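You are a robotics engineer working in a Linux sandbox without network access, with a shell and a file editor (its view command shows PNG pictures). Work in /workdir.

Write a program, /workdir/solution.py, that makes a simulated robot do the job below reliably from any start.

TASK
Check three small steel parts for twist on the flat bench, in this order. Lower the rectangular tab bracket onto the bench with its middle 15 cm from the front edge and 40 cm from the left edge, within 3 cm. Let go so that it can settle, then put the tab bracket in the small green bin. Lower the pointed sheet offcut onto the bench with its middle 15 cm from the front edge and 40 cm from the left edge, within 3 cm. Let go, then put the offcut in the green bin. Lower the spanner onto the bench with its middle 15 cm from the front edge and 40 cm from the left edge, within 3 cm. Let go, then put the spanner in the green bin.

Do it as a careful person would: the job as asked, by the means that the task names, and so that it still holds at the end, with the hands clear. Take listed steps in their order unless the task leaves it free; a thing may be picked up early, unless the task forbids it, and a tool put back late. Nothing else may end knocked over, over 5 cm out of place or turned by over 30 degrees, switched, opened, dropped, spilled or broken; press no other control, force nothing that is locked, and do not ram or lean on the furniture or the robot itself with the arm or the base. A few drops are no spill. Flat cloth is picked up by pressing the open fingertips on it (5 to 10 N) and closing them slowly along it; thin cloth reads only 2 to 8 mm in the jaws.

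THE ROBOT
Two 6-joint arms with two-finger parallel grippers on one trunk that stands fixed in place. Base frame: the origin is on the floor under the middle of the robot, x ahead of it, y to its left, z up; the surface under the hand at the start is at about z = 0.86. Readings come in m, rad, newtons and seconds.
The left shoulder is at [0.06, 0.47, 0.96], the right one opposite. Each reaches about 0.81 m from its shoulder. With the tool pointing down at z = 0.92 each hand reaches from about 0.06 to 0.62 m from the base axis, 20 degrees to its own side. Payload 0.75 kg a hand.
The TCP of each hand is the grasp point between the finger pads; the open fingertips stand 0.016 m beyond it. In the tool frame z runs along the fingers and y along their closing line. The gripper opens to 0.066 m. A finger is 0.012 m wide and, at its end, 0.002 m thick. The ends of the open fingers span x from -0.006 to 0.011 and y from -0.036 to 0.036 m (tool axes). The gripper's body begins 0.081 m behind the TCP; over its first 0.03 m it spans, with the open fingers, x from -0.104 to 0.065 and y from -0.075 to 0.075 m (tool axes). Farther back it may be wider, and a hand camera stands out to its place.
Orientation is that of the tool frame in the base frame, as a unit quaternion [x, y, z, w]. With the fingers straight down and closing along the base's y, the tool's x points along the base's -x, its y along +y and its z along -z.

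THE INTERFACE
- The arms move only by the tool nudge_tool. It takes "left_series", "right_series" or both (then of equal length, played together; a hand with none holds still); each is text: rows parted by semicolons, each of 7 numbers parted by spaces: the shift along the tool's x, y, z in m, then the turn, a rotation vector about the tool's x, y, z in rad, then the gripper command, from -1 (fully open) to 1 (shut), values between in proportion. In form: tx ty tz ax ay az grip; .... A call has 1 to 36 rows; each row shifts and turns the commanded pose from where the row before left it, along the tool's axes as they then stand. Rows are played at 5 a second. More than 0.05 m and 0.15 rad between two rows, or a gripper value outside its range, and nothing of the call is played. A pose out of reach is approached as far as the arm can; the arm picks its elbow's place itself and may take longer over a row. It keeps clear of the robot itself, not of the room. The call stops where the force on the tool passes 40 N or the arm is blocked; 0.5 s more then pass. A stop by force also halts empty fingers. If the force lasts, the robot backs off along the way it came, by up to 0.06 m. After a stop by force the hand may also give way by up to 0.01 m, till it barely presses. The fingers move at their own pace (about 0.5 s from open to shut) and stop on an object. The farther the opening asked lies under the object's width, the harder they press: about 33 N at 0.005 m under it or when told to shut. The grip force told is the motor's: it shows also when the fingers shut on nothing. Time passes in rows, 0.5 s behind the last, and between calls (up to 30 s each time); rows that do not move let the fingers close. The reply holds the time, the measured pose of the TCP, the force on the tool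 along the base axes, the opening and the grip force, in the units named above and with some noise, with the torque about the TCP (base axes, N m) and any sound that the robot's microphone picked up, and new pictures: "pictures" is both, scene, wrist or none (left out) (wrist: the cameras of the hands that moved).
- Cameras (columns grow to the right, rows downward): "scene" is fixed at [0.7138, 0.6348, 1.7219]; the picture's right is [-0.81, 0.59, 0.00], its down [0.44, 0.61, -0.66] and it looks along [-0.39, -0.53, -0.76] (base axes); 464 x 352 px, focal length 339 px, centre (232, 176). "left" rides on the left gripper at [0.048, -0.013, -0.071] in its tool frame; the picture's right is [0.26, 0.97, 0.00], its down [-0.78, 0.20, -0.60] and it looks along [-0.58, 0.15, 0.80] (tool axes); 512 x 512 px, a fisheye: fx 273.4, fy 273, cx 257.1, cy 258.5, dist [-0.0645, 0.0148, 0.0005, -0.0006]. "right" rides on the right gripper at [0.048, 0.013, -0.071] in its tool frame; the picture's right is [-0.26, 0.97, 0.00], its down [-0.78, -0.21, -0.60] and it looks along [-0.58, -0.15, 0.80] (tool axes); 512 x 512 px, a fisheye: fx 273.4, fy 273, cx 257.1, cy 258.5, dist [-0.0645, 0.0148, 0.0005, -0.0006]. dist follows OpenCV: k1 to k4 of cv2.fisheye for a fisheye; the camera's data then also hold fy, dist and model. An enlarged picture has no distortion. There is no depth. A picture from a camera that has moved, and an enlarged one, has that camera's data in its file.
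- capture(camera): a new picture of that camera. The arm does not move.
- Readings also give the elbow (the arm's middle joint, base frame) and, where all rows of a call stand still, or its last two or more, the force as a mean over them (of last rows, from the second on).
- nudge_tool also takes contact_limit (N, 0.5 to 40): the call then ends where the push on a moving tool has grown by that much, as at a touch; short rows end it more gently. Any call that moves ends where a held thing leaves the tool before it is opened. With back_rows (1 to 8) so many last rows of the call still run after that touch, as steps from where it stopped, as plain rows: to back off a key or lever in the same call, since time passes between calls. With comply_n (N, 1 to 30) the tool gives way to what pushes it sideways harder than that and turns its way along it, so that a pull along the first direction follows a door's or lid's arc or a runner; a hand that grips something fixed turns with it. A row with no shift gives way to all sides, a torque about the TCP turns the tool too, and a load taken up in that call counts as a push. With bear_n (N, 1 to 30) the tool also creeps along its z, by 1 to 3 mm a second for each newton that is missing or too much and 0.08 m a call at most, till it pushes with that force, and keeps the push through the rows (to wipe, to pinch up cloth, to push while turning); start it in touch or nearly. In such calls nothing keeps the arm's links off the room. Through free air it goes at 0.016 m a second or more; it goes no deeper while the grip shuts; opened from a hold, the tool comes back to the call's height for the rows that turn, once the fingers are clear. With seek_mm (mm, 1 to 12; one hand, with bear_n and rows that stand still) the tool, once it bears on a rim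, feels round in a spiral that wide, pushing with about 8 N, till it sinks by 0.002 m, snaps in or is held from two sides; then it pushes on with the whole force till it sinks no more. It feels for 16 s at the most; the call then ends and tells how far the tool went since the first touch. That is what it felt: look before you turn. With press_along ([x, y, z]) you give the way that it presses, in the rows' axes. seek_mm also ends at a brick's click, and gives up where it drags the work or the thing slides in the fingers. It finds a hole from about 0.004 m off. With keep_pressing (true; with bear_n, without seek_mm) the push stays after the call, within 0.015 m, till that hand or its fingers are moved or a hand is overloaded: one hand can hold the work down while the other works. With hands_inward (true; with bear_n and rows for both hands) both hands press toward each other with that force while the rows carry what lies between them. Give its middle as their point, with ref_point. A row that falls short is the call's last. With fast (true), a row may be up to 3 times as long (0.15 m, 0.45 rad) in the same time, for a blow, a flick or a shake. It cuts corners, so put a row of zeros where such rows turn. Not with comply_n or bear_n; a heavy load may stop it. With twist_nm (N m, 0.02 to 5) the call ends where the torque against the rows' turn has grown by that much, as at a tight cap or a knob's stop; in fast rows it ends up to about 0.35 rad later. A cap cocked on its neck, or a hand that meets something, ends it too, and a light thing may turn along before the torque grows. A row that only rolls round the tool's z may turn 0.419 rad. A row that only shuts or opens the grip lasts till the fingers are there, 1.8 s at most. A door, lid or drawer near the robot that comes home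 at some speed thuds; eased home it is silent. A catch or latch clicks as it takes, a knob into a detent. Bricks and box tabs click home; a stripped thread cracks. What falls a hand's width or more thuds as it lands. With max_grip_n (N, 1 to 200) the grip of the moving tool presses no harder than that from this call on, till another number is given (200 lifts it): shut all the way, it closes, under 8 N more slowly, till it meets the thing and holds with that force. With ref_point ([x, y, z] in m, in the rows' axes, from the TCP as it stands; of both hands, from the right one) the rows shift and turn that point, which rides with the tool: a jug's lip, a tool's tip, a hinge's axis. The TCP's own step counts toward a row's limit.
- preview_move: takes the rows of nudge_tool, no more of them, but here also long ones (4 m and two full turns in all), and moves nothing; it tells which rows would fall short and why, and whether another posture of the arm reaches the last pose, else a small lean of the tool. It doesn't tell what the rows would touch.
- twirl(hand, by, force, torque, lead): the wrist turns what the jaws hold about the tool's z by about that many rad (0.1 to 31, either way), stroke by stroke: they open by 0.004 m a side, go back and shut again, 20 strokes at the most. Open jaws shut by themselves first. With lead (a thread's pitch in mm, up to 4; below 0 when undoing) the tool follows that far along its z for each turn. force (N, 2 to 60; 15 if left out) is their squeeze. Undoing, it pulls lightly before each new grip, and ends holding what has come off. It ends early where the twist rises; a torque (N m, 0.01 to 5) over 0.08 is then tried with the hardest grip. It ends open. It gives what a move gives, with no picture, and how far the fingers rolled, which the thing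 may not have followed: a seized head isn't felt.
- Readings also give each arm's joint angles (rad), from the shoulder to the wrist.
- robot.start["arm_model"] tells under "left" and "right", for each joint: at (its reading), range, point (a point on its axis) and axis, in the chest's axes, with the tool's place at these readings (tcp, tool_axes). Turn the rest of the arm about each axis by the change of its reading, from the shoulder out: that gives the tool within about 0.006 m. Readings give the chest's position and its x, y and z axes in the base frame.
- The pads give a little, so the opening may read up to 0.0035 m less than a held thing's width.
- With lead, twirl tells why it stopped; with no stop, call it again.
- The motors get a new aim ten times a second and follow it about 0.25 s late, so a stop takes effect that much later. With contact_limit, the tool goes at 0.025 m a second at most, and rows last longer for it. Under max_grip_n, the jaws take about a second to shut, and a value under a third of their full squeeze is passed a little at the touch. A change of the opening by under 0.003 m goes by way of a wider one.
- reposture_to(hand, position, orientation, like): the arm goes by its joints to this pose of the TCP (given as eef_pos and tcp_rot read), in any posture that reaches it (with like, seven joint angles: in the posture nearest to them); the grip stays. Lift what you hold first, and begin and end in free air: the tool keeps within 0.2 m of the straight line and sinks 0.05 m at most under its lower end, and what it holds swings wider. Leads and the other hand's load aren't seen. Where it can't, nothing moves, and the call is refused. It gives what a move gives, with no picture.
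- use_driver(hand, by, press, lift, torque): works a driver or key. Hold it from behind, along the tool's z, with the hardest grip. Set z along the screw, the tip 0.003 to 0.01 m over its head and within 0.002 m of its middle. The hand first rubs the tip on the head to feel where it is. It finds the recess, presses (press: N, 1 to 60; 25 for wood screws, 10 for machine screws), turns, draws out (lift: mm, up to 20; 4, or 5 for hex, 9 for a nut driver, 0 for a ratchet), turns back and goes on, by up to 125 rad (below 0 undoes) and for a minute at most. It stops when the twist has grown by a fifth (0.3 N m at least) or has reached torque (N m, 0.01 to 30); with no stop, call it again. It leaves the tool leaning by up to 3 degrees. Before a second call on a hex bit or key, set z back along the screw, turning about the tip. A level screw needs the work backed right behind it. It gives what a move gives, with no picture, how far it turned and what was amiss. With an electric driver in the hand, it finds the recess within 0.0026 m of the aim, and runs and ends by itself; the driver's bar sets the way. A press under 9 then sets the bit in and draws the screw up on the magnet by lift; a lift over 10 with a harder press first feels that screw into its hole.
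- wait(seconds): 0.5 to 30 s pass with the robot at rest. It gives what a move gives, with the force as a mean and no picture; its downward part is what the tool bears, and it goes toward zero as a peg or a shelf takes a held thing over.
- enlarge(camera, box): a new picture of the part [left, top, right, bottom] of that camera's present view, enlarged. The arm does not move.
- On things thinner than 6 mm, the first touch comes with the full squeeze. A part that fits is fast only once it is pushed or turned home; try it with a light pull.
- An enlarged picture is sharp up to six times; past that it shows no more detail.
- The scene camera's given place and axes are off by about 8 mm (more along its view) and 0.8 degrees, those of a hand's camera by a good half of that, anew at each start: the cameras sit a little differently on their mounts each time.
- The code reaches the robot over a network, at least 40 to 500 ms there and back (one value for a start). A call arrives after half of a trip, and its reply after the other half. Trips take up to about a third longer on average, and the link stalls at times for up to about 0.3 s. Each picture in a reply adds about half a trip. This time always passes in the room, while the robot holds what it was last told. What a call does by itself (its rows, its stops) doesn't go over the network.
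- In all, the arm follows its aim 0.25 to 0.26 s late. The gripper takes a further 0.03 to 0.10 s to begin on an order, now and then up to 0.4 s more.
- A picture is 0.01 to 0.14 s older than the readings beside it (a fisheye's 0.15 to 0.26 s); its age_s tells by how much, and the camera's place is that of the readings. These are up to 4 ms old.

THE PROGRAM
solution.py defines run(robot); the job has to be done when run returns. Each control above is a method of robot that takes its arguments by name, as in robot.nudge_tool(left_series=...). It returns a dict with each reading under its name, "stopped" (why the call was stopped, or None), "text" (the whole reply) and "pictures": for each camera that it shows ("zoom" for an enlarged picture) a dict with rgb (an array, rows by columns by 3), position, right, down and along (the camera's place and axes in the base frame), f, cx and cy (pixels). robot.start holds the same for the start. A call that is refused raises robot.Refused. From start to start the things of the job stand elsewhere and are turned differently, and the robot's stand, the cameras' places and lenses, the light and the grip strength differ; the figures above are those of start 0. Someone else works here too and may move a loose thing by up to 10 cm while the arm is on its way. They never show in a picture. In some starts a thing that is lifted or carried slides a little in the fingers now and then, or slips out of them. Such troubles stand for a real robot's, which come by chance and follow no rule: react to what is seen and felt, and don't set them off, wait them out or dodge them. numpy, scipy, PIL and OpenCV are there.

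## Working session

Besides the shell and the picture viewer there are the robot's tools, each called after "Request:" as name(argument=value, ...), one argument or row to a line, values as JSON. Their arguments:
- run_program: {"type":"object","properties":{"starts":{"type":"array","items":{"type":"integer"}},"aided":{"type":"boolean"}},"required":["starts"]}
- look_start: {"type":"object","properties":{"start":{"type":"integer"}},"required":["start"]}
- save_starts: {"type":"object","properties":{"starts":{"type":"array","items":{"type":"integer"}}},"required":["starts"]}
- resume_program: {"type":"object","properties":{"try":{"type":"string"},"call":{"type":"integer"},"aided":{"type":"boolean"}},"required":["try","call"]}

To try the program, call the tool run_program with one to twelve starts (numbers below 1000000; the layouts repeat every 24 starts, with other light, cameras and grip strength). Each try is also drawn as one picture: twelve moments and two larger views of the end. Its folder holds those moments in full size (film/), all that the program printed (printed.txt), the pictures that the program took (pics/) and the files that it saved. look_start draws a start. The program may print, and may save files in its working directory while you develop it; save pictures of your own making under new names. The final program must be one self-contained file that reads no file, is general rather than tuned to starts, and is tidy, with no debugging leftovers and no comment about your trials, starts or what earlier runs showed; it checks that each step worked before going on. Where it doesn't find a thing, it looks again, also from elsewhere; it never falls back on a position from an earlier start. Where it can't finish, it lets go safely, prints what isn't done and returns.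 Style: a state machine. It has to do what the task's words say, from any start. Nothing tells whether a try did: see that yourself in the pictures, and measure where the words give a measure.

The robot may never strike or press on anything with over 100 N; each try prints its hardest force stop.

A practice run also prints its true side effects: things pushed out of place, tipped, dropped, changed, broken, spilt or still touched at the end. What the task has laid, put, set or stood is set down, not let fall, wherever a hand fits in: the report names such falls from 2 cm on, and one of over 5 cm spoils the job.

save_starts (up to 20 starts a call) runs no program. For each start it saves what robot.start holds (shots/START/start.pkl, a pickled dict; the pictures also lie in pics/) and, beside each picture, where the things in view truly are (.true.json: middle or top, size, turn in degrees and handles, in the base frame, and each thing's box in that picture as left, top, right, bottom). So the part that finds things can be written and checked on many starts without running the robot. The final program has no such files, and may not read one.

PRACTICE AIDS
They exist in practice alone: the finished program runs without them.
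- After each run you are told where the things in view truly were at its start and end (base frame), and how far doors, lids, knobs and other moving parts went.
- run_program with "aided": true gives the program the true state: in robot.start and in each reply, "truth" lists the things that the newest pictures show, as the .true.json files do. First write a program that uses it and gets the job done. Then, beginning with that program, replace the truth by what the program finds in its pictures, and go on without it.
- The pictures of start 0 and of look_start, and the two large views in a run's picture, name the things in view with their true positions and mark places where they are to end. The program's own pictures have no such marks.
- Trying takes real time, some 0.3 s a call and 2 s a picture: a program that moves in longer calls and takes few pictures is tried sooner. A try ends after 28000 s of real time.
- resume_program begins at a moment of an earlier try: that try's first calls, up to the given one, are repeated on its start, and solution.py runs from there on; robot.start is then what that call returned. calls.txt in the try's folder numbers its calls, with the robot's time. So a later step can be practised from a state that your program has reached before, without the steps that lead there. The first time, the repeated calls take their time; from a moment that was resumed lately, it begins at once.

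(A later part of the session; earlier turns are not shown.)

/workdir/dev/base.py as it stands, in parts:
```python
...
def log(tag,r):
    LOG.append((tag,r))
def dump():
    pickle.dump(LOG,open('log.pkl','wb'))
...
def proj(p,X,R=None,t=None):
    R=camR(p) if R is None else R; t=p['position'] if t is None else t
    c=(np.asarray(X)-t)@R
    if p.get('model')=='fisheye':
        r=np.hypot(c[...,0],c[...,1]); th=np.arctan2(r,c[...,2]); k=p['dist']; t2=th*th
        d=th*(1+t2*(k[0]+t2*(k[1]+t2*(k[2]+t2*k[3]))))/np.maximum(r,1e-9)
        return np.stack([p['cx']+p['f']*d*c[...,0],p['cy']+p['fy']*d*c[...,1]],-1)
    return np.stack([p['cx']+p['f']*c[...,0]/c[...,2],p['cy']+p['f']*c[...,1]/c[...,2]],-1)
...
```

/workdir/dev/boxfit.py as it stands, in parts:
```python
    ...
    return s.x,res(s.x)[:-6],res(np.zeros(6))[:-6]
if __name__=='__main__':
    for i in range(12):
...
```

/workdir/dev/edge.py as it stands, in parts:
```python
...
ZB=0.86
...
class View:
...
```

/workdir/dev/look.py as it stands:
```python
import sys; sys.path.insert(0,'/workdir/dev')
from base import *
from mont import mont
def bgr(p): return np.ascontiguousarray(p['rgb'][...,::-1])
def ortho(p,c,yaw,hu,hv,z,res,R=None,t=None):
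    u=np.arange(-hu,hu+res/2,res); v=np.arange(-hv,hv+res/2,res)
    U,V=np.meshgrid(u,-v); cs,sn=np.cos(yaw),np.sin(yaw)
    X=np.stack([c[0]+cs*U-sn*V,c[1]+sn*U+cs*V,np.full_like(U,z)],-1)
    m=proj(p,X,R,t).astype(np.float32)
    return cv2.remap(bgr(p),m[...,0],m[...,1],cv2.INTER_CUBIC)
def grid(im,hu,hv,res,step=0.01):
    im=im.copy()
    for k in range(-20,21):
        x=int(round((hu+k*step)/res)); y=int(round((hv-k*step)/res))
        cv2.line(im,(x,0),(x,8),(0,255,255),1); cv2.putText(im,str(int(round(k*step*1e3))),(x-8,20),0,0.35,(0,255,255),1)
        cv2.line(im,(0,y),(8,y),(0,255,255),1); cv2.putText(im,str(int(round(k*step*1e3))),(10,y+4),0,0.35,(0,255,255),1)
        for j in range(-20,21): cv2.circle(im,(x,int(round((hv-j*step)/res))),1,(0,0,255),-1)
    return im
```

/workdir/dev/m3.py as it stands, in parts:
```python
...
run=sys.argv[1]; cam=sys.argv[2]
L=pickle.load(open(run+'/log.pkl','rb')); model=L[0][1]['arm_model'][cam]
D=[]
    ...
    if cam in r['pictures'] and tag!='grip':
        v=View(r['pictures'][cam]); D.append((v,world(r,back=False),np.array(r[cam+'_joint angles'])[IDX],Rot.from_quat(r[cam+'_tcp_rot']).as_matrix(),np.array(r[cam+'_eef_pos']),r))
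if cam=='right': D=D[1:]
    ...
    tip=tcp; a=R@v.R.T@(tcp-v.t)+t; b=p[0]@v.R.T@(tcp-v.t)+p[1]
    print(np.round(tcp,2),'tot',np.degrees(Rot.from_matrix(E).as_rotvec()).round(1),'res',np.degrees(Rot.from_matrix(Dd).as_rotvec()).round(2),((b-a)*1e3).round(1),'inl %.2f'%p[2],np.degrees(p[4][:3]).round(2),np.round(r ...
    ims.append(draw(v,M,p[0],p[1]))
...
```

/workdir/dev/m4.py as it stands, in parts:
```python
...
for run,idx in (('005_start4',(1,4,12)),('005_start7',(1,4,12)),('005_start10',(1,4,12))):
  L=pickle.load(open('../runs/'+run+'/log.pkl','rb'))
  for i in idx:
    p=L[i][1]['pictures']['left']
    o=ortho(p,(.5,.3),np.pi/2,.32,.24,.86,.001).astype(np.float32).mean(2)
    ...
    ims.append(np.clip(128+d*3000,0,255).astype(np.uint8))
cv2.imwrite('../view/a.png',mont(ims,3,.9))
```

View /workdir/view/a.png

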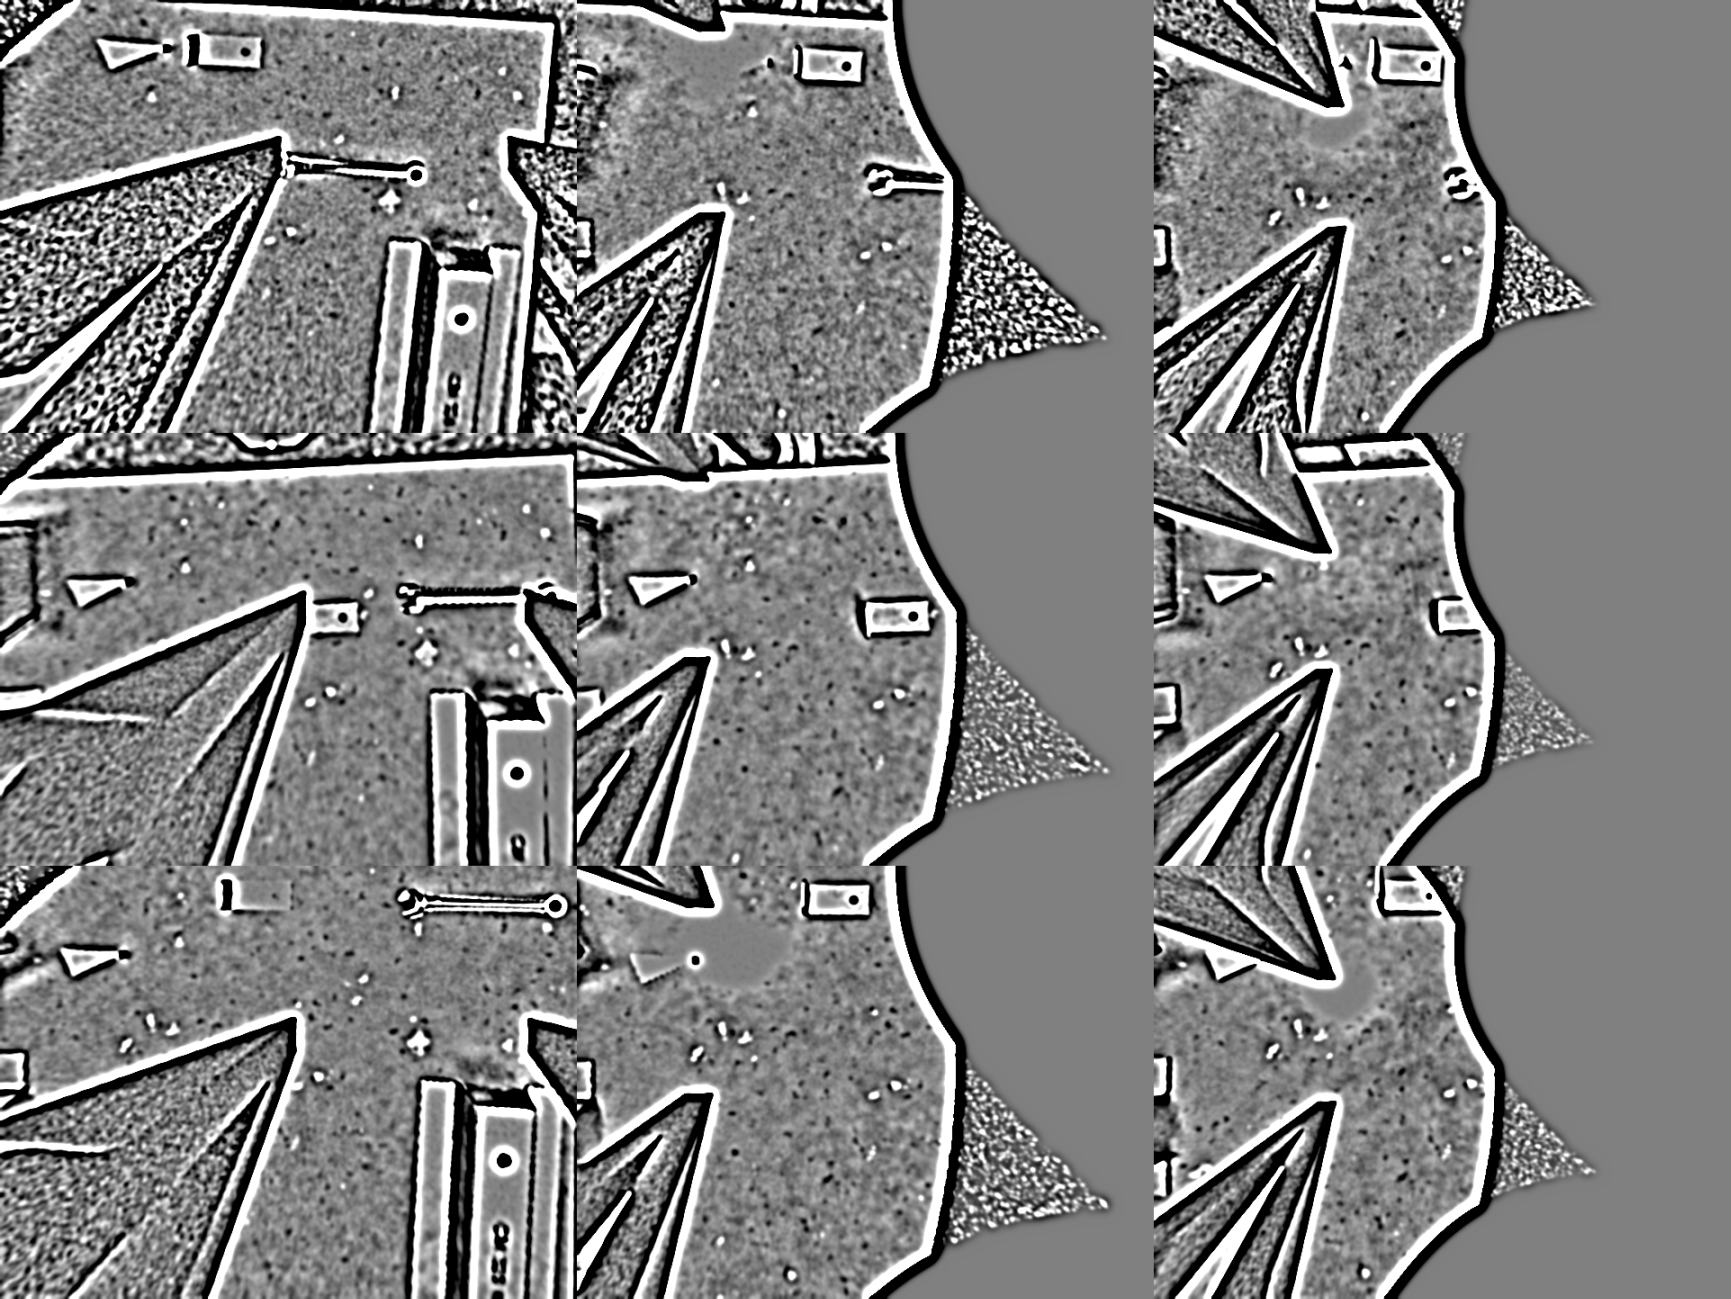

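```bash
cd /workdir/dev; cat > ba.py <<'EOF'
from edge import *
import sys,time
IDX=[0,1,3,4,5,6]
def fk(model,q):
    R=np.eye(3); t=np.zeros(3); ax=[];pt=[]
    for k,i in enumerate(IDX):
        a=np.array(model['axis'][i]); a=a/np.linalg.norm(a); p=np.array(model['point'][i])+[0,0,.96]
        ax.append(R@a); pt.append(R@p+t)
        D=Rot.from_rotvec(a*(q[k]-model['at'][i])).as_matrix()
        t=R@(p-D@p)+t; R=R@D
    return R,t,np.array(ax),np.array(pt)
RES=.00125; X0,Y0=.2,-.3; NX,NY=480,800
GX,GY=np.meshgrid(X0+RES*np.arange(NX),Y0+RES*np.arange(NY),indexing='ij')
GRID=np.stack([GX,GY,np.full_like(GX,ZB)],-1)
def rays(p,u):
    x=(u[:,0]-p['cx'])/p['f']; y=(u[:,1]-p['cy'])/p['fy']; d=np.hypot(x,y)+1e-12; th=d.copy(); k=p['dist']
    for _ in range(8): t2=th*th; th=d/(1+t2*(k[0]+t2*(k[1]+t2*(k[2]+t2*k[3]))))
    return np.c_[np.sin(th)*x/d,np.sin(th)*y/d,np.cos(th)]
def unit(a): return a/np.linalg.norm(a,axis=-1,keepdims=True)
class V(View):
    def __init__(s,r,cam,model):
        View.__init__(s,r['pictures'][cam]); s.r=r; s.model=model
        s.q=np.array(r[cam+'_joint angles'])[IDX]; s.Rt=Rot.from_quat(r[cam+'_tcp_rot']).as_matrix(); s.tcp=np.array(r[cam+'_eef_pos']); s.F=np.array(r[cam+'_contact_force'])
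        s.R0,s.t0=s.R,s.t; s.dev=np.zeros(6)
        rgb=cv2.GaussianBlur(s.p['rgb'].astype(np.float32),(0,0),1.5); g=rgb.mean(2)
        good=(g>62)&(rgb[...,1]<1.18*(rgb[...,0]+rgb[...,2])/2)&(g<250)
        s.good=cv2.erode(good.astype(np.uint8),np.ones((9,9)))
        s.log=np.log(s.p['rgb'].astype(np.float32).mean(2)+10)
    def pose(s,x,dev):
        R0,t0,_,_=fk(s.model,s.q); R1,t1,_,_=fk(s.model,s.q+x[:6]); D=R1@R0.T; d=t1-D@t0
        R=D@s.Rt@Rot.from_rotvec(x[6:9]).as_matrix()@s.Rt.T@s.R0; t=D@(s.t0+s.Rt@x[9:12])+d
        return Rot.from_rotvec(dev[:3]).as_matrix()@R,t+dev[3:]
    def tex(s):
        m=proj(s.p,GRID,s.R,s.t).astype(np.float32)
        g=cv2.remap(s.log,m[...,0],m[...,1],cv2.INTER_LINEAR); ok=cv2.remap(s.good,m[...,0],m[...,1],cv2.INTER_NEAREST)
        d=GRID-s.t; n=np.linalg.norm(d,axis=-1); ok=ok*((d@s.R[:,2])/n>.5)*(n*n/-d[...,2]/s.p['f']<.0035)
        def hp(w):
            b=lambda a,k:cv2.GaussianBlur(a,(0,0),k)
            return (b(g*w,1.2)/(b(w,1.2)+1e-4)-b(g*w,4)/(b(w,4)+1e-4))*w
        w=ok.astype(np.float32); h=hp(w)
        w*=1-cv2.dilate((np.abs(h)>.11).astype(np.uint8),np.ones((13,13)))
        s.h=np.tanh(hp(w)/.03); s.w=w; s.ortho_pose=(s.R,s.t)
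    def bearing(s,ij):
        X=np.c_[X0+RES*ij[:,0],Y0+RES*ij[:,1],np.full(len(ij),ZB)]; R,t=s.ortho_pose
        return unit((X-t)@R)
def match(a,b,reach,half=14):
    cover=cv2.blur(a.w*b.w,(2*half+1,)*2); out=[]
    for i in range(half+reach,NX-half-reach,22):
        for j in range(half+reach,NY-half-reach,22):
            if cover[i,j]<.75: continue
            T=a.h[i-half:i+half+1,j-half:j+half+1]; S=b.h[i-half-reach:i+half+reach+1,j-half-reach:j+half+reach+1]
            c=cv2.matchTemplate(S,T,cv2.TM_CCORR_NORMED); k,l=np.unravel_index(c.argmax(),c.shape)
            if c[k,l]<.5 or k in(0,2*reach) or l in(0,2*reach): continue
            H=np.array([[c[k+1,l]+c[k-1,l]-2*c[k,l],0],[0,c[k,l+1]+c[k,l-1]-2*c[k,l]]]); H[0,1]=H[1,0]=(c[k+1,l+1]+c[k-1,l-1]-c[k+1,l-1]-c[k-1,l+1])/4
            if np.linalg.eigvalsh(H)[1]>-.025: continue
            d=-np.linalg.solve(H,[(c[k+1,l]-c[k-1,l])/2,(c[k,l+1]-c[k,l-1])/2])
            out.append((i,j,i+k-reach+d[0],j+l-reach+d[1],c[k,l]))
    out=np.array(out).reshape(-1,5)
    return a.bearing(out[:,:2]),b.bearing(out[:,2:4])
def skew(v):
    S=np.zeros(v.shape[:-1]+(3,3)); S[...,0,1]=-v[...,2];S[...,0,2]=v[...,1];S[...,1,2]=-v[...,0]; return S-np.swapaxes(S,-1,-2)
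def transfer(a,b,ca,cb):
    da=ca@a.R.T; db=cb@b.R.T; arm=da*((ZB-a.t[2])/da[:,2])[:,None]; X=a.t+arm; e=X-b.t; n=np.linalg.norm(e,axis=1)
    e1=unit(np.cross(db,[0.3,.1,1e-3]+np.array([0,0,0]))); e2=np.cross(db,e1); E=np.stack([e1,e2],1)/n[:,None,None]
    P=np.eye(3)-da[:,:,None]*np.array([0,0,1.])/da[:,2,None,None]
    I=np.broadcast_to(np.eye(3),P.shape)
    return (E@e[...,None])[...,0],E@P@np.concatenate([-skew(arm),I],2),E@np.concatenate([skew(e),-I],2)
SX=np.r_[.015,.01,.01,.04,.03,.05,[.005]*3,[.003]*3]
def solve(Vs,pairs,x,sdev,scales):
    n=len(Vs); N=12+6*n
    for sc in scales:
        A=np.zeros((6*n,N))
        for k,v in enumerate(Vs):
            v.R,v.t=v.pose(x,v.dev); A[6*k:6*k+6,12+6*k:18+6*k]=np.eye(6)
            for i in range(12):
                R,t=v.pose(x+1e-4*np.eye(12)[i],v.dev); A[6*k:6*k+6,i]=np.r_[Rot.from_matrix(R@v.R.T).as_rotvec(),t-v.t]/1e-4
        H=np.zeros((6*n,6*n)); g=np.zeros(6*n); allr=[]
        for (i,j),(ca,cb) in pairs.items():
            if not len(ca): continue
            r,Ja,Jb=transfer(Vs[i],Vs[j],ca,cb); q=np.linalg.norm(r,axis=1); allr+=list(q)
            w=1/(1+(q/sc)**2)**2/max(sc,.003)**2
            J=np.concatenate([Ja,Jb],2); ix=np.r_[6*i:6*i+6,6*j:6*j+6]
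            H[np.ix_(ix,ix)]+=np.einsum('n,nai,naj->ij',w,J,J); g[ix]+=np.einsum('n,nai,na->i',w,J,r)
        pw=1/np.r_[SX,np.tile(sdev,n)]**2; z=np.concatenate([x]+[v.dev for v in Vs])
        Hh=A.T@H@A+np.diag(pw); z=z-np.linalg.solve(Hh,A.T@g+pw*z); x=z[:12]
        for k,v in enumerate(Vs): v.dev=z[12+6*k:18+6*k]; v.R,v.t=v.pose(x,v.dev)
    allr=np.array(allr); print('matches',len(allr),'median px',np.median(allr)*273,'inl',np.mean(allr<.005))
    return x,np.linalg.inv(Hh)
def load(run,cam):
    L=pickle.load(open(run+'/log.pkl','rb')); model=L[0][1]['arm_model'][cam]
    return [V(r,cam,model) for tag,r in L if cam in r['pictures'] and tag!='grip']
if __name__=='__main__':
    Vs=load(sys.argv[1],sys.argv[2]); x=np.zeros(12); t0=time.time()
    for reach,sdev,scales in ((24,np.r_[[.003]*3,[.001]*3],(.08,.05,.03,.02,.01,.006)),(8,np.r_[[.01]*3,[.003]*3],(.02,.01,.006,.004)),(4,np.r_[[.02]*3,[.005]*3],(.006,.004,.003,.003))):
        for v in Vs: v.tex()
        pairs={(i,j):match(Vs[i],Vs[j],reach) for i in range(len(Vs)) for j in range(i) if reach<20 or i-j<4}
        x,C=solve(Vs,pairs,x,sdev,scales)
    print('dq',np.degrees(x[:6]).round(2),'mount',np.degrees(x[6:9]).round(2),(x[9:]*1e3).round(1),time.time()-t0)
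    for k,v in enumerate(Vs):
        D=Rot.from_rotvec(v.dev[:3]).as_matrix(); dt=v.dev[3:]+(D-np.eye(3))@(v.tcp-v.t0)
        print(v.tcp.round(2),'tot',np.degrees(Rot.from_matrix(v.R@v.R0.T).as_rotvec()).round(1),'dev',np.degrees(v.dev[:3]).round(2),'tcp',(dt*1e3).round(1),sum(len(m[0]) for ij,m in pairs.items() if k in ij),v.F.round())
    pickle.dump([(v.R,v.t) for v in Vs],open(sys.argv[1]+'/ba_%s.pkl'%sys.argv[2],'wb'))
    m=sum(v.h for v in Vs)/(sum(v.w for v in Vs)+.1)
    cv2.imwrite('../view/a.png',np.clip(128+m*250,0,255).astype(np.uint8))
EOF
for s in 4 7 10; do python3 ba.py ../runs/005_start$s left; done
```

```text
matches 1965 median px 0.5362215793441706 inl 0.917557251908397
matches 7206 median px 0.48897573304450603 inl 0.9296419650291424
matches 7068 median px 0.4837339975474559 inl 0.9255800792303339
dq [ 0.    0.3   1.1  -2.3  -2.85  4.09] mount [ 0.09 -0.12 -0.05] [-7.   3.6  5.6] 12.376917362213135
[0.31 0.28 1.11] tot [ 0.7 -2.9  4.5] dev [-0.14 -0.23  0.09] tcp [ 3.7 -0.9 -5. ] 856 [-0. -1. -1.]
[0.33 0.4  1.12] tot [ 1.7 -2.4  4.4] dev [ 0.01 -0.2  -0.02] tcp [ 1.7 -7.2 -4.8] 616 [12. -4.  8.]
[0.33 0.15 1.1 ] tot [ 0.  -3.2  4.6] dev [-0.19 -0.35  0.05] tcp [ 2.2  6.7 -6. ] 907 [-12.  15. -12.]
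[0.4  0.32 1.04] tot [ 1.4 -2.3  4.1] dev [ 0.03 -0.04  0.12] tcp [-0.4 -5.7 -1.8] 883 [14. -7.  6.]
[0.38 0.2  1.05] tot [ 0.6 -2.5  4.1] dev [-0.01 -0.01  0.02] tcp [ 0.9  0.8 -2.2] 780 [-12.  12. -10.]
[0.38 0.2  1.05] tot [ 0.4 -2.8  4.1] dev [-0.2  -0.2   0.02] tcp [ 1.1  2.5 -2.1] 874 [-7.  7. -6.]
[0.36 0.12 1.05] tot [ 0.3 -3.2  4.3] dev [-0.12 -0.4   0.01] tcp [-0.6  8.4 -2.5] 577 [-13.  17. -11.]
[0.36 0.3  1.05] tot [ 1.4 -2.9  4. ] dev [ 0.05 -0.31  0.08] tcp [ 0.  -2.5 -1.1] 631 [10. -7.  3.]
[0.36 0.3  1.05] tot [ 1.3 -3.   4.3] dev [ 0.02 -0.41  0.36] tcp [ 1.2 -1.4 -1.1] 626 [12. -9.  7.]
[0.42 0.3  1.05] tot [ 1.7 -2.8  4. ] dev [ 0.22 -0.48 -0.03] tcp [-4.6 -3.1 -2. ] 602 [-15.   7.  -9.]
[0.3  0.3  1.02] tot [ 0.7 -2.9  3.7] dev [-0.16 -0.28  0.03] tcp [ 5.9 -3.2 -0.8] 605 [13. -7.  5.]
[0.44 0.21 1.  ] tot [-0.4 -2.   3.2] dev [-0.11 -0.2  -0.08] tcp [-1.3  1.5  1. ] 813 [-14.   7.  -4.]
[0.44 0.21 0.96] tot [ 0.8 -2.5  3.6] dev [-0.04 -0.1  -0.05] tcp [-1.4 -0.3  2.8] 550 [-16.  12.  -4.]
[0.44 0.21 0.99] tot [ 1.  -2.5  3.9] dev [0.02 0.01 0.02] tcp [-1.9  0.1  1.3] 619 [-10.   8.  -8.]
[0.44 0.21 0.96] tot [ 0.7 -2.5  3.6] dev [-0.09 -0.08 -0.07] tcp [-1.7 -0.1  2.9] 623 [ 4. -2.  7.]
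[ 0.4  -0.    1.02] tot [-1.1 -1.7  4. ] dev [-0.22 -0.09  0.02] tcp [-0.3 13.4  0.6] 217 [-16.  23. -10.]
[ 0.4  -0.05  1.02] tot [-1.3 -1.1  3.7] dev [0.05 0.02 0.14] tcp [-0.2 14.7  1.1] 107 [-13.  23.  -6.]
[0.4  0.1  1.02] tot [ 0.4 -3.3  4.6] dev [-0.23 -0.06  0.06] tcp [-0.5  8.5 -0.5] 754 [-22.  22. -11.]
[0.36 0.35 0.97] tot [ 1.4 -2.3  3.3] dev [ 0.1  -0.17 -0.03] tcp [ 3.4 -7.9  1.8] 492 [13. -7.  2.]
[0.36 0.35 1.04] tot [ 1.5 -2.3  3.9] dev [ 0.07 -0.13 -0.01] tcp [ 1.9 -7.2 -1.9] 759 [-1. -1. -9.]
[0.5 0.4 1. ] tot [ 2.  -1.9  3.8] dev [ 0.17 -0.15 -0.  ] tcp [-5.8 -9.9  0.9] 577 [-18.   2.  -5.]
[0.33 0.4  1.12] tot [ 1.8 -2.4  4.5] dev [ 0.08 -0.31  0.02] tcp [ 1.5 -7.5 -5.1] 668 [13. -2.  6.]
matches 3872 median px 0.3328206407838894 inl 0.9641012396694215
matches 15274 median px 0.2919803859850978 inl 0.9750556501243944
matches 13965 median px 0.28970024167973857 inl 0.9779448621553885
dq [ 0.    0.26  1.73  1.64 -1.63 -2.74] mount [-0.03 -0.32  0.04] [-1.6 -1.6  6.9] 14.190325498580933
[0.36 0.33 1.11] tot [-1.4  0.3 -2.9] dev [-0.07 -0.35  0.03] tcp [ 1.  -6.5 -7.4] 1764 [ 0. -0.  0.]
[0.33 0.4  1.12] tot [-1.5  0.1 -3. ] dev [ 0.02 -0.28  0.05] tcp [  2.2 -12.8  -8.3] 1503 [14. -5.  6.]
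[0.33 0.15 1.1 ] tot [-0.9  0.6 -3.1] dev [-0.1  -0.5   0.01] tcp [ 4.6  9.6 -7. ] 1756 [-12.  14. -13.]
[0.4  0.32 1.04] tot [-2.   0.8 -2.7] dev [-0.19 -0.13 -0.02] tcp [-1.  -8.  -2.4] 1784 [17. -9.  6.]
[0.38 0.2  1.05] tot [-1.7  1.2 -2.8] dev [-0.31 -0.09 -0.04] tcp [ 1.2  3.4 -2.2] 1453 [-14.  11.  -9.]
[0.38 0.2  1.05] tot [-1.5  0.8 -2.8] dev [-0.23 -0.29 -0.02] tcp [ 1.3  3.8 -2.3] 1692 [-13.  11.  -8.]
[0.36 0.12 1.05] tot [-0.4  1.1 -2.9] dev [ 0.07 -0.36  0.  ] tcp [ 1.6 11.8 -2.4] 1244 [-13.  17.  -9.]
[0.36 0.3  1.04] tot [-0.9  0.8 -2.7] dev [ 0.15 -0.29 -0.06] tcp [ 2.  -5.  -2.4] 1132 [14. -9.  4.]
[0.36 0.3  1.04] tot [-1.   0.5 -2.7] dev [ 0.07 -0.41 -0.01] tcp [ 2.2 -4.5 -2.3] 1247 [12. -7.  6.]
[0.42 0.3  1.05] tot [-0.9  1.  -2.8] dev [ 0.18 -0.27 -0.07] tcp [-4.4 -4.7 -2.8] 1180 [-15.   6.  -8.]
[0.3  0.3  1.01] tot [-1.2  0.7 -2.3] dev [-0.1  -0.19  0.14] tcp [ 9.  -6.  -0.3] 1149 [13. -8.  4.]
[0.44 0.21 1.  ] tot [-0.5  0.3 -2.3] dev [-0.   -0.05 -0.08] tcp [-4.2  2.4  1.4] 1338 [-7.  5.  0.]
[0.44 0.21 0.96] tot [-1.8  1.1 -2.5] dev [-0.29 -0.08 -0.12] tcp [-2.4  1.   5.1] 989 [-12.   8.  -3.]
[0.44 0.21 0.99] tot [-1.8  1.1 -2.7] dev [-0.29 -0.08 -0.09] tcp [-2.8  1.9  2.6] 1248 [-9.  7. -8.]
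[0.44 0.21 0.96] tot [-1.7  1.  -2.6] dev [-0.29 -0.13 -0.12] tcp [-2.8  1.1  4.9] 988 [ 2. -1.  7.]
[0.4  0.   1.02] tot [-0.5  0.1 -2.7] dev [-0.12 -0.44 -0.01] tcp [-0.5 21.4  0.6] 375 [-14.  20.  -8.]
[ 0.4  -0.05  1.02] tot [ 0.1 -0.1 -2.5] dev [ 0.17 -0.3   0.02] tcp [-0.5 24.9  0.8] 136 [-9. 16. -2.]
[0.4  0.1  1.02] tot [-1.6  1.4 -3.1] dev [-0.27 -0.23  0.07] tcp [-0.8 13.1  0.4] 1350 [-22.  23. -12.]
[0.36 0.35 0.96] tot [-1.9  0.7 -2.2] dev [-0.2  -0.16  0.01] tcp [  4.9 -11.7   3.3] 1266 [14. -7.  2.]
[0.36 0.35 1.04] tot [-2.   0.7 -2.6] dev [-0.19 -0.19  0.02] tcp [  2.5 -10.5  -2.8] 1642 [  2.  -1. -10.]
[0.5 0.4 1. ] tot [-2.   0.4 -2.6] dev [-0.14 -0.18 -0.01] tcp [ -9.5 -14.1   1.6] 1152 [-18.   3.  -5.]
[0.33 0.4  1.12] tot [-1.5  0.1 -3. ] dev [ 0.04 -0.32  0.04] tcp [  2.3 -13.1  -8.3] 1542 [13. -2.  6.]
matches 4086 median px 0.30908290012661627 inl 0.969652471855115
matches 14016 median px 0.2885319900438953 inl 0.97738299086758
matches 13692 median px 0.29101802949014827 inl 0.9780893952673094
dq [ 0.    0.46  1.82  1.51 -2.47  0.66] mount [-0.07  0.09  0.01] [-5.1 -0.3  8.3] 13.713082313537598
[0.33 0.36 1.11] tot [-1.5  0.5  0.5] dev [-0.13 -0.01  0.01] tcp [ 2.5 -8.3 -7.9] 1593 [-1.  0. -0.]
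[0.33 0.4  1.12] tot [-1.5  0.3  0.5] dev [-0.09 -0.03  0.02] tcp [  1.7 -11.6  -8.4] 1551 [ 8. -4.  1.]
[0.33 0.15 1.1 ] tot [-1.2  1.   0.4] dev [-0.18 -0.14  0.04] tcp [ 3.6  9.5 -7.7] 1760 [-11.  14. -11.]
[0.4  0.32 1.04] tot [-1.2  0.1  0.7] dev [ 0.11 -0.29 -0.03] tcp [-0.6 -6.9 -2.4] 1616 [15. -7.  6.]
[0.38 0.2  1.05] tot [-1.2  0.4  0.7] dev [ 0.03 -0.32 -0.02] tcp [ 0.6  3.  -2.9] 1237 [-12.  11.  -8.]
[0.38 0.2  1.05] tot [-1.2  0.7  0.7] dev [-0.03 -0.13  0.01] tcp [ 1.1  3.6 -2.8] 1683 [0. 0. 3.]
[0.36 0.12 1.05] tot [-1.7  0.7  0.6] dev [-0.47 -0.41  0.05] tcp [ 0.4 11.2 -2.8] 1352 [-10.  14.  -7.]
[0.36 0.29 1.04] tot [-1.9  0.3  0.8] dev [-0.47 -0.37  0.02] tcp [ 1.1 -4.  -2.6] 1053 [13. -9.  6.]
[0.36 0.3  1.04] tot [-1.8  0.5  0.8] dev [-0.35 -0.17 -0.01] tcp [ 1.8 -4.1 -2.7] 1232 [ 9. -6.  3.]
[0.42 0.3  1.05] tot [-1.8 -0.2  0.7] dev [-0.26 -0.66 -0.02] tcp [-4.6 -4.9 -2.9] 997 [-13.   4.  -6.]
[0.3  0.3  1.01] tot [-1.5  0.7  1. ] dev [-0.22 -0.03  0.04] tcp [ 8.2 -5.  -1.1] 1205 [12. -8.  4.]
[0.44 0.21 1.  ] tot [-1.4  0.7  1. ] dev [-0.01 -0.18 -0.02] tcp [-1.9  1.6  1.2] 1319 [-11.   8.  -2.]
[0.44 0.21 0.96] tot [-1.2  0.3  1. ] dev [ 0.04 -0.3  -0.02] tcp [-1.9  0.7  4.6] 1008 [-15.  10.  -5.]
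[0.44 0.21 0.99] tot [-1.2  0.3  0.9] dev [ 0.07 -0.35  0.01] tcp [-3.3  1.4  1.9] 1054 [-8.  7. -7.]
[0.44 0.21 0.96] tot [-1.1  0.3  1. ] dev [ 0.1  -0.32  0.01] tcp [-2.1  0.8  4.2] 1000 [ 3. -0.  6.]
[0.4  0.   1.02] tot [-1.1  1.   0.6] dev [-0.06 -0.24 -0.04] tcp [-0.5 19.8  1. ] 536 [-13.  19.  -6.]
[ 0.4  -0.05  1.01] tot [-1.   1.2  0.5] dev [ 0.1  -0.18  0.01] tcp [ 0.5 23.3  1.1] 238 [-12.  21.  -4.]
[0.4  0.1  1.02] tot [-1.   0.7  0.3] dev [-0.06 -0.13  0.03] tcp [-1.5 13.1 -0.1] 1425 [-17.  19.  -8.]
[0.36 0.35 0.96] tot [-1.2 -0.1  1.2] dev [ 0.07 -0.33  0.02] tcp [  4.8 -10.9   2.5] 1161 [11. -7.  1.]
[0.36 0.35 1.04] tot [-1.3 -0.   0.8] dev [ 0.07 -0.35  0.01] tcp [ 2.7 -9.5 -2.9] 1580 [ 0. -2. -9.]
[0.5 0.4 1. ] tot [-1.3 -0.4  0.9] dev [ 0.12 -0.37  0.02] tcp [ -8.2 -13.2   1.6] 1243 [-18.   1.  -6.]
[0.34 0.4  1.12] tot [-1.5  0.3  0.5] dev [-0.06 -0.01  0.03] tcp [  2.  -11.7  -8.3] 1541 [13. -2.  5.]
```

View /workdir/view/a.png

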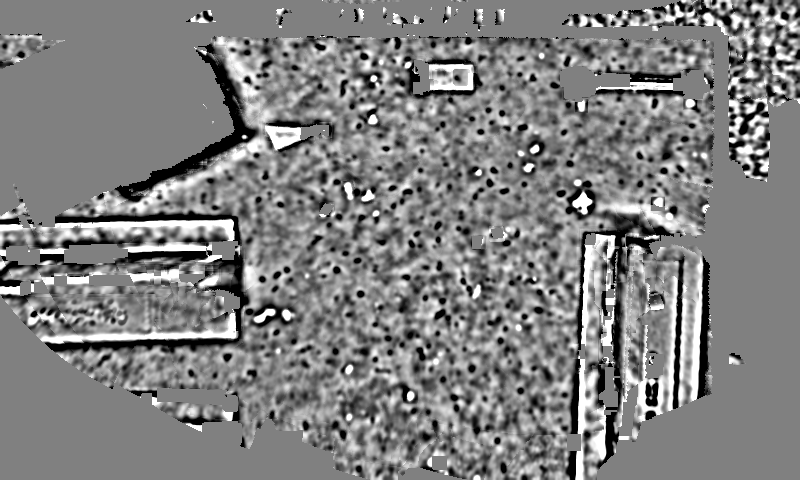

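```bash
cd /workdir/dev; python3 - <<'EOF'
s=open('ba.py').read()
s=s.replace("    return (E@e[...,None])[...,0],E@P@","    r=(E@e[...,None])[...,0]; E=E-r[:,:,None]*e[:,None,:]/(n*n)[:,None,None]\n    return r,E@P@")
open('ba.py','w').write(s)
EOF
for s in 4 7 10; do python3 ba.py ../runs/005_start$s left | tail -23 | cut -c1-130; done;  python3 ba.py ../runs/004_start3 left | tail -18
```

```text
dq [ 0.    0.04 -0.12 -2.38 -1.63  3.93] mount [ 0.13 -0.08 -0.06] [-4.9  3.6  0.5] 13.032445907592773
[0.31 0.28 1.11] tot [ 0.6 -3.   4.4] dev [-0.02 -0.05  0.08] tcp [0.4 0.6 0.7] 846 [-0. -1. -1.]
[0.33 0.4  1.12] tot [ 1.8 -2.4  4.3] dev [ 0.08  0.   -0.02] tcp [0.4 1.4 1.6] 623 [12. -4.  8.]
[0.33 0.15 1.1 ] tot [-0.  -3.1  4.5] dev [-0.05 -0.18  0.03] tcp [ 0.   0.2 -1. ] 905 [-12.  15. -12.]
[0.4  0.32 1.04] tot [ 1.4 -2.3  4. ] dev [0.03 0.14 0.16] tcp [ 0.2 -0.7 -0.2] 865 [14. -7.  6.]
[0.38 0.2  1.05] tot [ 0.6 -2.6  4. ] dev [0.06 0.15 0.03] tcp [ 0.5 -1.4 -0.6] 773 [-12.  12. -10.]
[0.38 0.2  1.05] tot [ 0.4 -2.9  4. ] dev [-0.08 -0.07  0.02] tcp [ 0.5 -0.2 -0.4] 887 [-7.  7. -6.]
[0.36 0.12 1.05] tot [ 0.2 -3.2  4.2] dev [ 0.04 -0.16  0.  ] tcp [-1.2  0.9 -0.8] 564 [-13.  17. -11.]
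[0.36 0.3  1.05] tot [ 1.4 -2.9  3.9] dev [ 0.17 -0.06  0.09] tcp [-0.8  0.9  0.9] 655 [10. -7.  3.]
[0.36 0.3  1.05] tot [ 1.3 -3.   4.2] dev [ 0.16 -0.17  0.38] tcp [0.2 1.7 0.8] 652 [12. -9.  7.]
[0.42 0.3  1.05] tot [ 1.8 -2.9  3.9] dev [ 0.31 -0.22 -0.02] tcp [-1.9  0.5  0. ] 612 [-15.   7.  -9.]
[0.3  0.3  1.02] tot [ 0.7 -3.   3.6] dev [-0.01 -0.11  0.08] tcp [ 0.3  0.6 -0.4] 596 [13. -7.  5.]
[0.44 0.21 1.  ] tot [-0.4 -2.   3.1] dev [-0.08  0.   -0.07] tcp [ 0.4  0.2 -0. ] 819 [-14.   7.  -4.]
[0.44 0.21 0.96] tot [ 0.9 -2.5  3.5] dev [ 0.04  0.08 -0.  ] tcp [ 0.2 -0.9 -0.7] 612 [-16.  12.  -4.]
[0.44 0.21 0.99] tot [ 1.  -2.5  3.8] dev [0.06 0.16 0.04] tcp [ 0.4 -0.9 -0.6] 632 [-10.   8.  -8.]
[0.44 0.21 0.96] tot [ 0.7 -2.5  3.5] dev [-0.03  0.1  -0.03] tcp [ 0.2 -0.8 -0.5] 624 [ 4. -2.  7.]
[ 0.4  -0.    1.02] tot [-1.4 -1.8  3.8] dev [-0.43 -0.02 -0.09] tcp [-0.1 -0.3  0. ] 217 [-16.  23. -10.]
[ 0.4  -0.05  1.02] tot [-1.9 -1.2  3.3] dev [-0.43  0.12 -0.16] tcp [-0.2 -0.9  0.9] 95 [-13.  23.  -6.]
[0.4  0.1  1.02] tot [ 0.4 -3.3  4.5] dev [-0.09  0.03 -0.  ] tcp [ 0.7 -0.8 -0.7] 747 [-22.  22. -11.]
[0.36 0.35 0.97] tot [ 1.4 -2.3  3.2] dev [0.09 0.05 0.02] tcp [-0.2 -0.2 -0.4] 543 [13. -7.  2.]
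[0.36 0.35 1.04] tot [ 1.6 -2.4  3.8] dev [0.09 0.07 0.02] tcp [ 0.1 -0.3  0. ] 758 [-1. -1. -9.]
[0.5 0.4 1. ] tot [ 2.1 -2.   3.7] dev [0.17 0.02 0.02] tcp [ 0.  -0.1 -0.1] 598 [-18.   2.  -5.]
[0.33 0.4  1.12] tot [ 1.8 -2.5  4.4] dev [ 0.15 -0.16  0.04] tcp [-0.1  1.3  1.2] 683 [13. -2.  6.]
dq [-0.   -0.09 -0.06  1.56  0.22 -2.81] mount [ 0.02 -0.26  0.04] [ 2.1 -1.9 -1.2] 16.198050260543823
[0.36 0.33 1.11] tot [-1.4  0.3 -3.1] dev [ 0.05 -0.12  0.01] tcp [ 0.1 -0.4  0.9] 1826 [ 0. -0.  0.]
[0.33 0.4  1.12] tot [-1.4  0.1 -3.1] dev [ 0.09 -0.03  0.03] tcp [ 0.1 -0.6  1.2] 1614 [14. -5.  6.]
[0.33 0.15 1.1 ] tot [-0.8  0.6 -3.2] dev [ 0.16 -0.33 -0.02] tcp [ 0.4 -0.4 -0.1] 1887 [-12.  14. -13.]
[0.4  0.32 1.04] tot [-1.9  0.9 -2.8] dev [-0.18  0.14 -0.03] tcp [-0.2 -0.7 -0.1] 1844 [17. -9.  6.]
[0.38 0.2  1.05] tot [-1.7  1.2 -2.9] dev [-0.24  0.13 -0.05] tcp [0.2 0.4 0.5] 1546 [-14.  11.  -9.]
[0.38 0.2  1.05] tot [-1.5  0.8 -2.9] dev [-0.08 -0.1  -0.03] tcp [ 0.2 -0.   0.4] 1804 [-13.  11.  -8.]
[0.36 0.12 1.05] tot [-0.4  1.1 -3. ] dev [ 0.32 -0.04 -0.01] tcp [0.8 0.3 0.1] 1357 [-13.  17.  -9.]
[0.36 0.3  1.04] tot [-0.9  0.8 -2.8] dev [ 0.29  0.04 -0.06] tcp [ 0.7 -0.2  0.2] 1244 [14. -9.  4.]
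[0.36 0.3  1.04] tot [-1.   0.5 -2.8] dev [ 0.26 -0.12 -0.02] tcp [ 0.3 -0.2  0.4] 1335 [12. -7.  6.]
[0.42 0.3  1.05] tot [-0.9  1.  -2.9] dev [ 0.27  0.09 -0.09] tcp [-0.2  0.3  0.1] 1308 [-15.   6.  -8.]
[0.3  0.3  1.01] tot [-1.2  0.7 -2.4] dev [0.1  0.02 0.14] tcp [ 0.2 -0.7  0.3] 1187 [13. -8.  4.]
[0.44 0.21 1.  ] tot [-0.5  0.3 -2.4] dev [ 0.1   0.15 -0.06] tcp [-1.8  0.6 -0.2] 1427 [-7.  5.  0.]
[0.44 0.21 0.96] tot [-1.7  1.1 -2.7] dev [-0.23  0.15 -0.1 ] tcp [-0.1  0.2  0.1] 1056 [-12.   8.  -3.]
[0.44 0.21 0.99] tot [-1.8  1.1 -2.8] dev [-0.24  0.15 -0.1 ] tcp [0.3 0.4 0.1] 1318 [-9.  7. -8.]
[0.44 0.21 0.96] tot [-1.7  1.  -2.7] dev [-0.24  0.11 -0.1 ] tcp [-0.2  0.2  0.1] 1107 [ 2. -1.  7.]
[0.4  0.   1.02] tot [-0.7  0.1 -2.9] dev [-0.15 -0.3  -0.02] tcp [ 0.1  0.4 -0.5] 362 [-14.  20.  -8.]
[ 0.4  -0.05  1.02] tot [-0.6 -0.1 -2.7] dev [-0.35 -0.12 -0.14] tcp [-0.6  1.3  1.2] 149 [-9. 16. -2.]
[0.4  0.1  1.02] tot [-1.6  1.4 -3.2] dev [-0.11 -0.06 -0.01] tcp [ 0.7 -0.5  0.4] 1440 [-22.  23. -12.]
[0.36 0.35 0.96] tot [-1.9  0.7 -2.3] dev [-0.2   0.11  0.  ] tcp [-0.4 -0.5 -0.2] 1312 [14. -7.  2.]
[0.36 0.35 1.04] tot [-2.   0.7 -2.7] dev [-0.21  0.08 -0.  ] tcp [-0.5 -0.2 -0.3] 1755 [  2.  -1. -10.]
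[0.5 0.4 1. ] tot [-2.   0.4 -2.7] dev [-0.23  0.08 -0.01] tcp [-0.8  0.2 -0.2] 1212 [-18.   3.  -5.]
[0.33 0.4  1.12] tot [-1.4  0.1 -3.1] dev [ 0.1  -0.05  0.03] tcp [ 0.2 -0.8  1.1] 1580 [13. -2.  6.]
dq [-0.    0.17  0.06  1.43 -0.72  0.57] mount [-0.02  0.17  0.  ] [-1.9 -0.4  0.9] 14.657610416412354
[0.33 0.36 1.11] tot [-1.5  0.4  0.4] dev [-0.07  0.21 -0.  ] tcp [0.  0.2 0.4] 1649 [-1.  0. -0.]
[0.33 0.4  1.12] tot [-1.5  0.3  0.4] dev [-0.04  0.21  0.01] tcp [-0.1 -0.1  0.6] 1632 [ 8. -4.  1.]
[0.33 0.15 1.1 ] tot [-1.2  1.   0.3] dev [0.03 0.06 0.02] tcp [-0.1 -0.4 -0.7] 1799 [-11.  14. -11.]
[0.4  0.32 1.04] tot [-1.2  0.1  0.6] dev [ 0.09 -0.05 -0.02] tcp [ 0.1  0.1 -0.2] 1636 [15. -7.  6.]
[0.38 0.2  1.05] tot [-1.2  0.4  0.5] dev [ 0.09 -0.09 -0.03] tcp [-0.4  0.  -0.4] 1296 [-12.  11.  -8.]
[0.38 0.2  1.05] tot [-1.2  0.7  0.5] dev [0.07 0.06 0.  ] tcp [ 0.1 -0.2 -0.2] 1751 [0. 0. 3.]
[0.36 0.12 1.05] tot [-1.7  0.7  0.5] dev [-0.23 -0.1   0.04] tcp [-0.3  0.2 -0.4] 1333 [-10.  14.  -7.]
[0.36 0.29 1.04] tot [-1.9  0.3  0.7] dev [-0.3  -0.01  0.02] tcp [ 0.1  0.2 -0.1] 1129 [13. -9.  6.]
[0.36 0.3  1.04] tot [-1.8  0.5  0.7] dev [-0.19  0.13 -0.01] tcp [ 0.3  0.  -0.2] 1292 [ 9. -6.  3.]
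[0.42 0.3  1.05] tot [-1.8 -0.2  0.5] dev [-0.18 -0.28 -0.03] tcp [-0.2 -0.   0. ] 1069 [-13.   4.  -6.]
[0.3  0.3  1.01] tot [-1.5  0.7  0.9] dev [-0.08  0.18  0.04] tcp [-0.1  0.3 -0.5] 1229 [12. -8.  4.]
[0.44 0.21 1.  ] tot [-1.4  0.7  0.8] dev [ 0.06  0.04 -0.01] tcp [ 0.4 -0.4 -0.4] 1383 [-11.   8.  -2.]
[0.44 0.21 0.96] tot [-1.2  0.3  0.9] dev [ 0.09 -0.09  0.01] tcp [ 0.1 -0.1 -0.3] 1047 [-15.  10.  -5.]
[0.44 0.21 0.99] tot [-1.2  0.3  0.7] dev [ 0.11 -0.1   0.02] tcp [-0.3 -0.1 -0.4] 1122 [-8.  7. -7.]
[0.44 0.21 0.96] tot [-1.1  0.3  0.9] dev [ 0.12 -0.09  0.02] tcp [ 0.2 -0.3 -0.3] 1029 [ 3. -0.  6.]
[0.4  0.   1.02] tot [-1.2  1.   0.4] dev [ 0.02 -0.05 -0.07] tcp [ 0.  -0.6 -0.1] 520 [-13.  19.  -6.]
[ 0.4  -0.05  1.01] tot [-1.3  1.2  0.3] dev [-0.12 -0.01 -0.07] tcp [ 0.5 -0.4  0.4] 247 [-12.  21.  -4.]
[0.4  0.1  1.02] tot [-1.   0.7  0.1] dev [ 0.06  0.04 -0.06] tcp [-0.3 -0.  -0.1] 1471 [-17.  19.  -8.]
[0.36 0.35 0.96] tot [-1.2 -0.1  1.1] dev [ 0.04 -0.09  0.03] tcp [-0.6 -0.1 -1.1] 1192 [11. -7.  1.]
[0.36 0.35 1.04] tot [-1.3 -0.   0.7] dev [ 0.04 -0.07  0.01] tcp [-0.1  0.3 -0.7] 1630 [ 0. -2. -9.]
[0.5 0.4 1. ] tot [-1.3 -0.4  0.7] dev [ 0.01 -0.11  0.03] tcp [ 0.3  0.4 -0.1] 1282 [-18.   1.  -6.]
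[0.34 0.4  1.12] tot [-1.5  0.3  0.3] dev [-0.03  0.22  0.01] tcp [0.3 0.2 0.7] 1604 [13. -2.  5.]
dq [-0.    0.5   0.19  2.06 -2.01 -0.82] mount [ 0.03 -0.13 -0.01] [1.6 1.9 3.6] 5.692938804626465
[0.38 0.41 1.13] tot [-2.1 -1.1 -1.2] dev [ 0.16 -0.09 -0.  ] tcp [-2.7  0.4  0.7] 614 [-0. -0.  0.]
[0.42 0.29 0.93] tot [-2.7 -0.2 -0. ] dev [-0.26  0.08 -0.  ] tcp [ 0.6 -0.6 -1.3] 345 [ 3. -1.  7.]
[0.41 0.36 0.92] tot [-2.4 -0.7  0.1] dev [-0.15  0.03  0.02] tcp [ 0.5 -0.8 -1.2] 292 [16. -6. -0.]
[0.35 0.29 0.92] tot [-2.3 -0.4  0.2] dev [ 0.01 -0.15  0.09] tcp [ 0.2 -0.5 -1.7] 224 [14. -8. -1.]
[0.41 0.22 0.93] tot [-2.1  0.1 -0.1] dev [0.1  0.09 0.05] tcp [ 0.  -0.3 -0.8] 227 [-9.  7.  1.]
[0.41 0.29 0.92] tot [-2.4 -0.6  0.1] dev [-0.07 -0.12  0.07] tcp [ 0.3 -0.3 -1.1] 365 [15. -8. -1.]
[0.4  0.12 0.93] tot [-2.6  0.7 -0.3] dev [-0.13  0.13  0.01] tcp [ 0.  -0.8  0.1] 118 [-14.  14.  -3.]
[0.4  0.19 0.92] tot [-2.7  0.3 -0. ] dev [-0.24  0.06  0.07] tcp [ 0.7 -1.  -0.3] 160 [ 15. -13.  -1.]
[0.33 0.13 0.92] tot [-2.4  0.5 -0.1] dev [-0.11 -0.08 -0.02] tcp [ 0.2  0.1 -0.5] 218 [-5.  6. -6.]
[0.4  0.05 0.93] tot [-2.1  0.9 -0.5] dev [0.06 0.13 0.12] tcp [-0.5  0.   0.8] 146 [-18.  21.  -6.]
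[0.4  0.12 0.92] tot [-2.5  0.2 -0.3] dev [-0.12 -0.15 -0.01] tcp [ 0.2 -0.2  0.2] 186 [ 17. -17.  -0.]
[0.48 0.44 0.92] tot [-2.2 -1.  -0.1] dev [-0.1   0.11 -0.06] tcp [ 0.5  0.3 -0.6] 275 [-8.  0. -7.]
[0.48 0.51 0.93] tot [-2.  -1.4 -0.1] dev [-0.06  0.1  -0.1 ] tcp [ 1.   1.  -0.4] 235 [-8. -2. -5.]
[0.41 0.44 0.92] tot [-2.  -1.4  0.1] dev [-0.07 -0.06  0.01] tcp [ 0.3  0.5 -0.9] 214 [16. -1. -1.]
[0.48 0.37 0.93] tot [-1.9 -0.9 -0.1] dev [ 0.15  0.04 -0.04] tcp [ 0.3 -0.1 -0.7] 215 [-15.   4.  -3.]
[0.48 0.44 0.92] tot [-2.1 -1.4 -0.1] dev [-0.04 -0.12 -0.06] tcp [ 0.2  0.3 -0.6] 179 [10. -2. -2.]
[0.35 0.35 1.09] tot [-2.4 -0.6 -0.9] dev [ 0.04 -0.06  0.02] tcp [-2.   1.1 -0. ] 519 [  1.   1. -10.]
```

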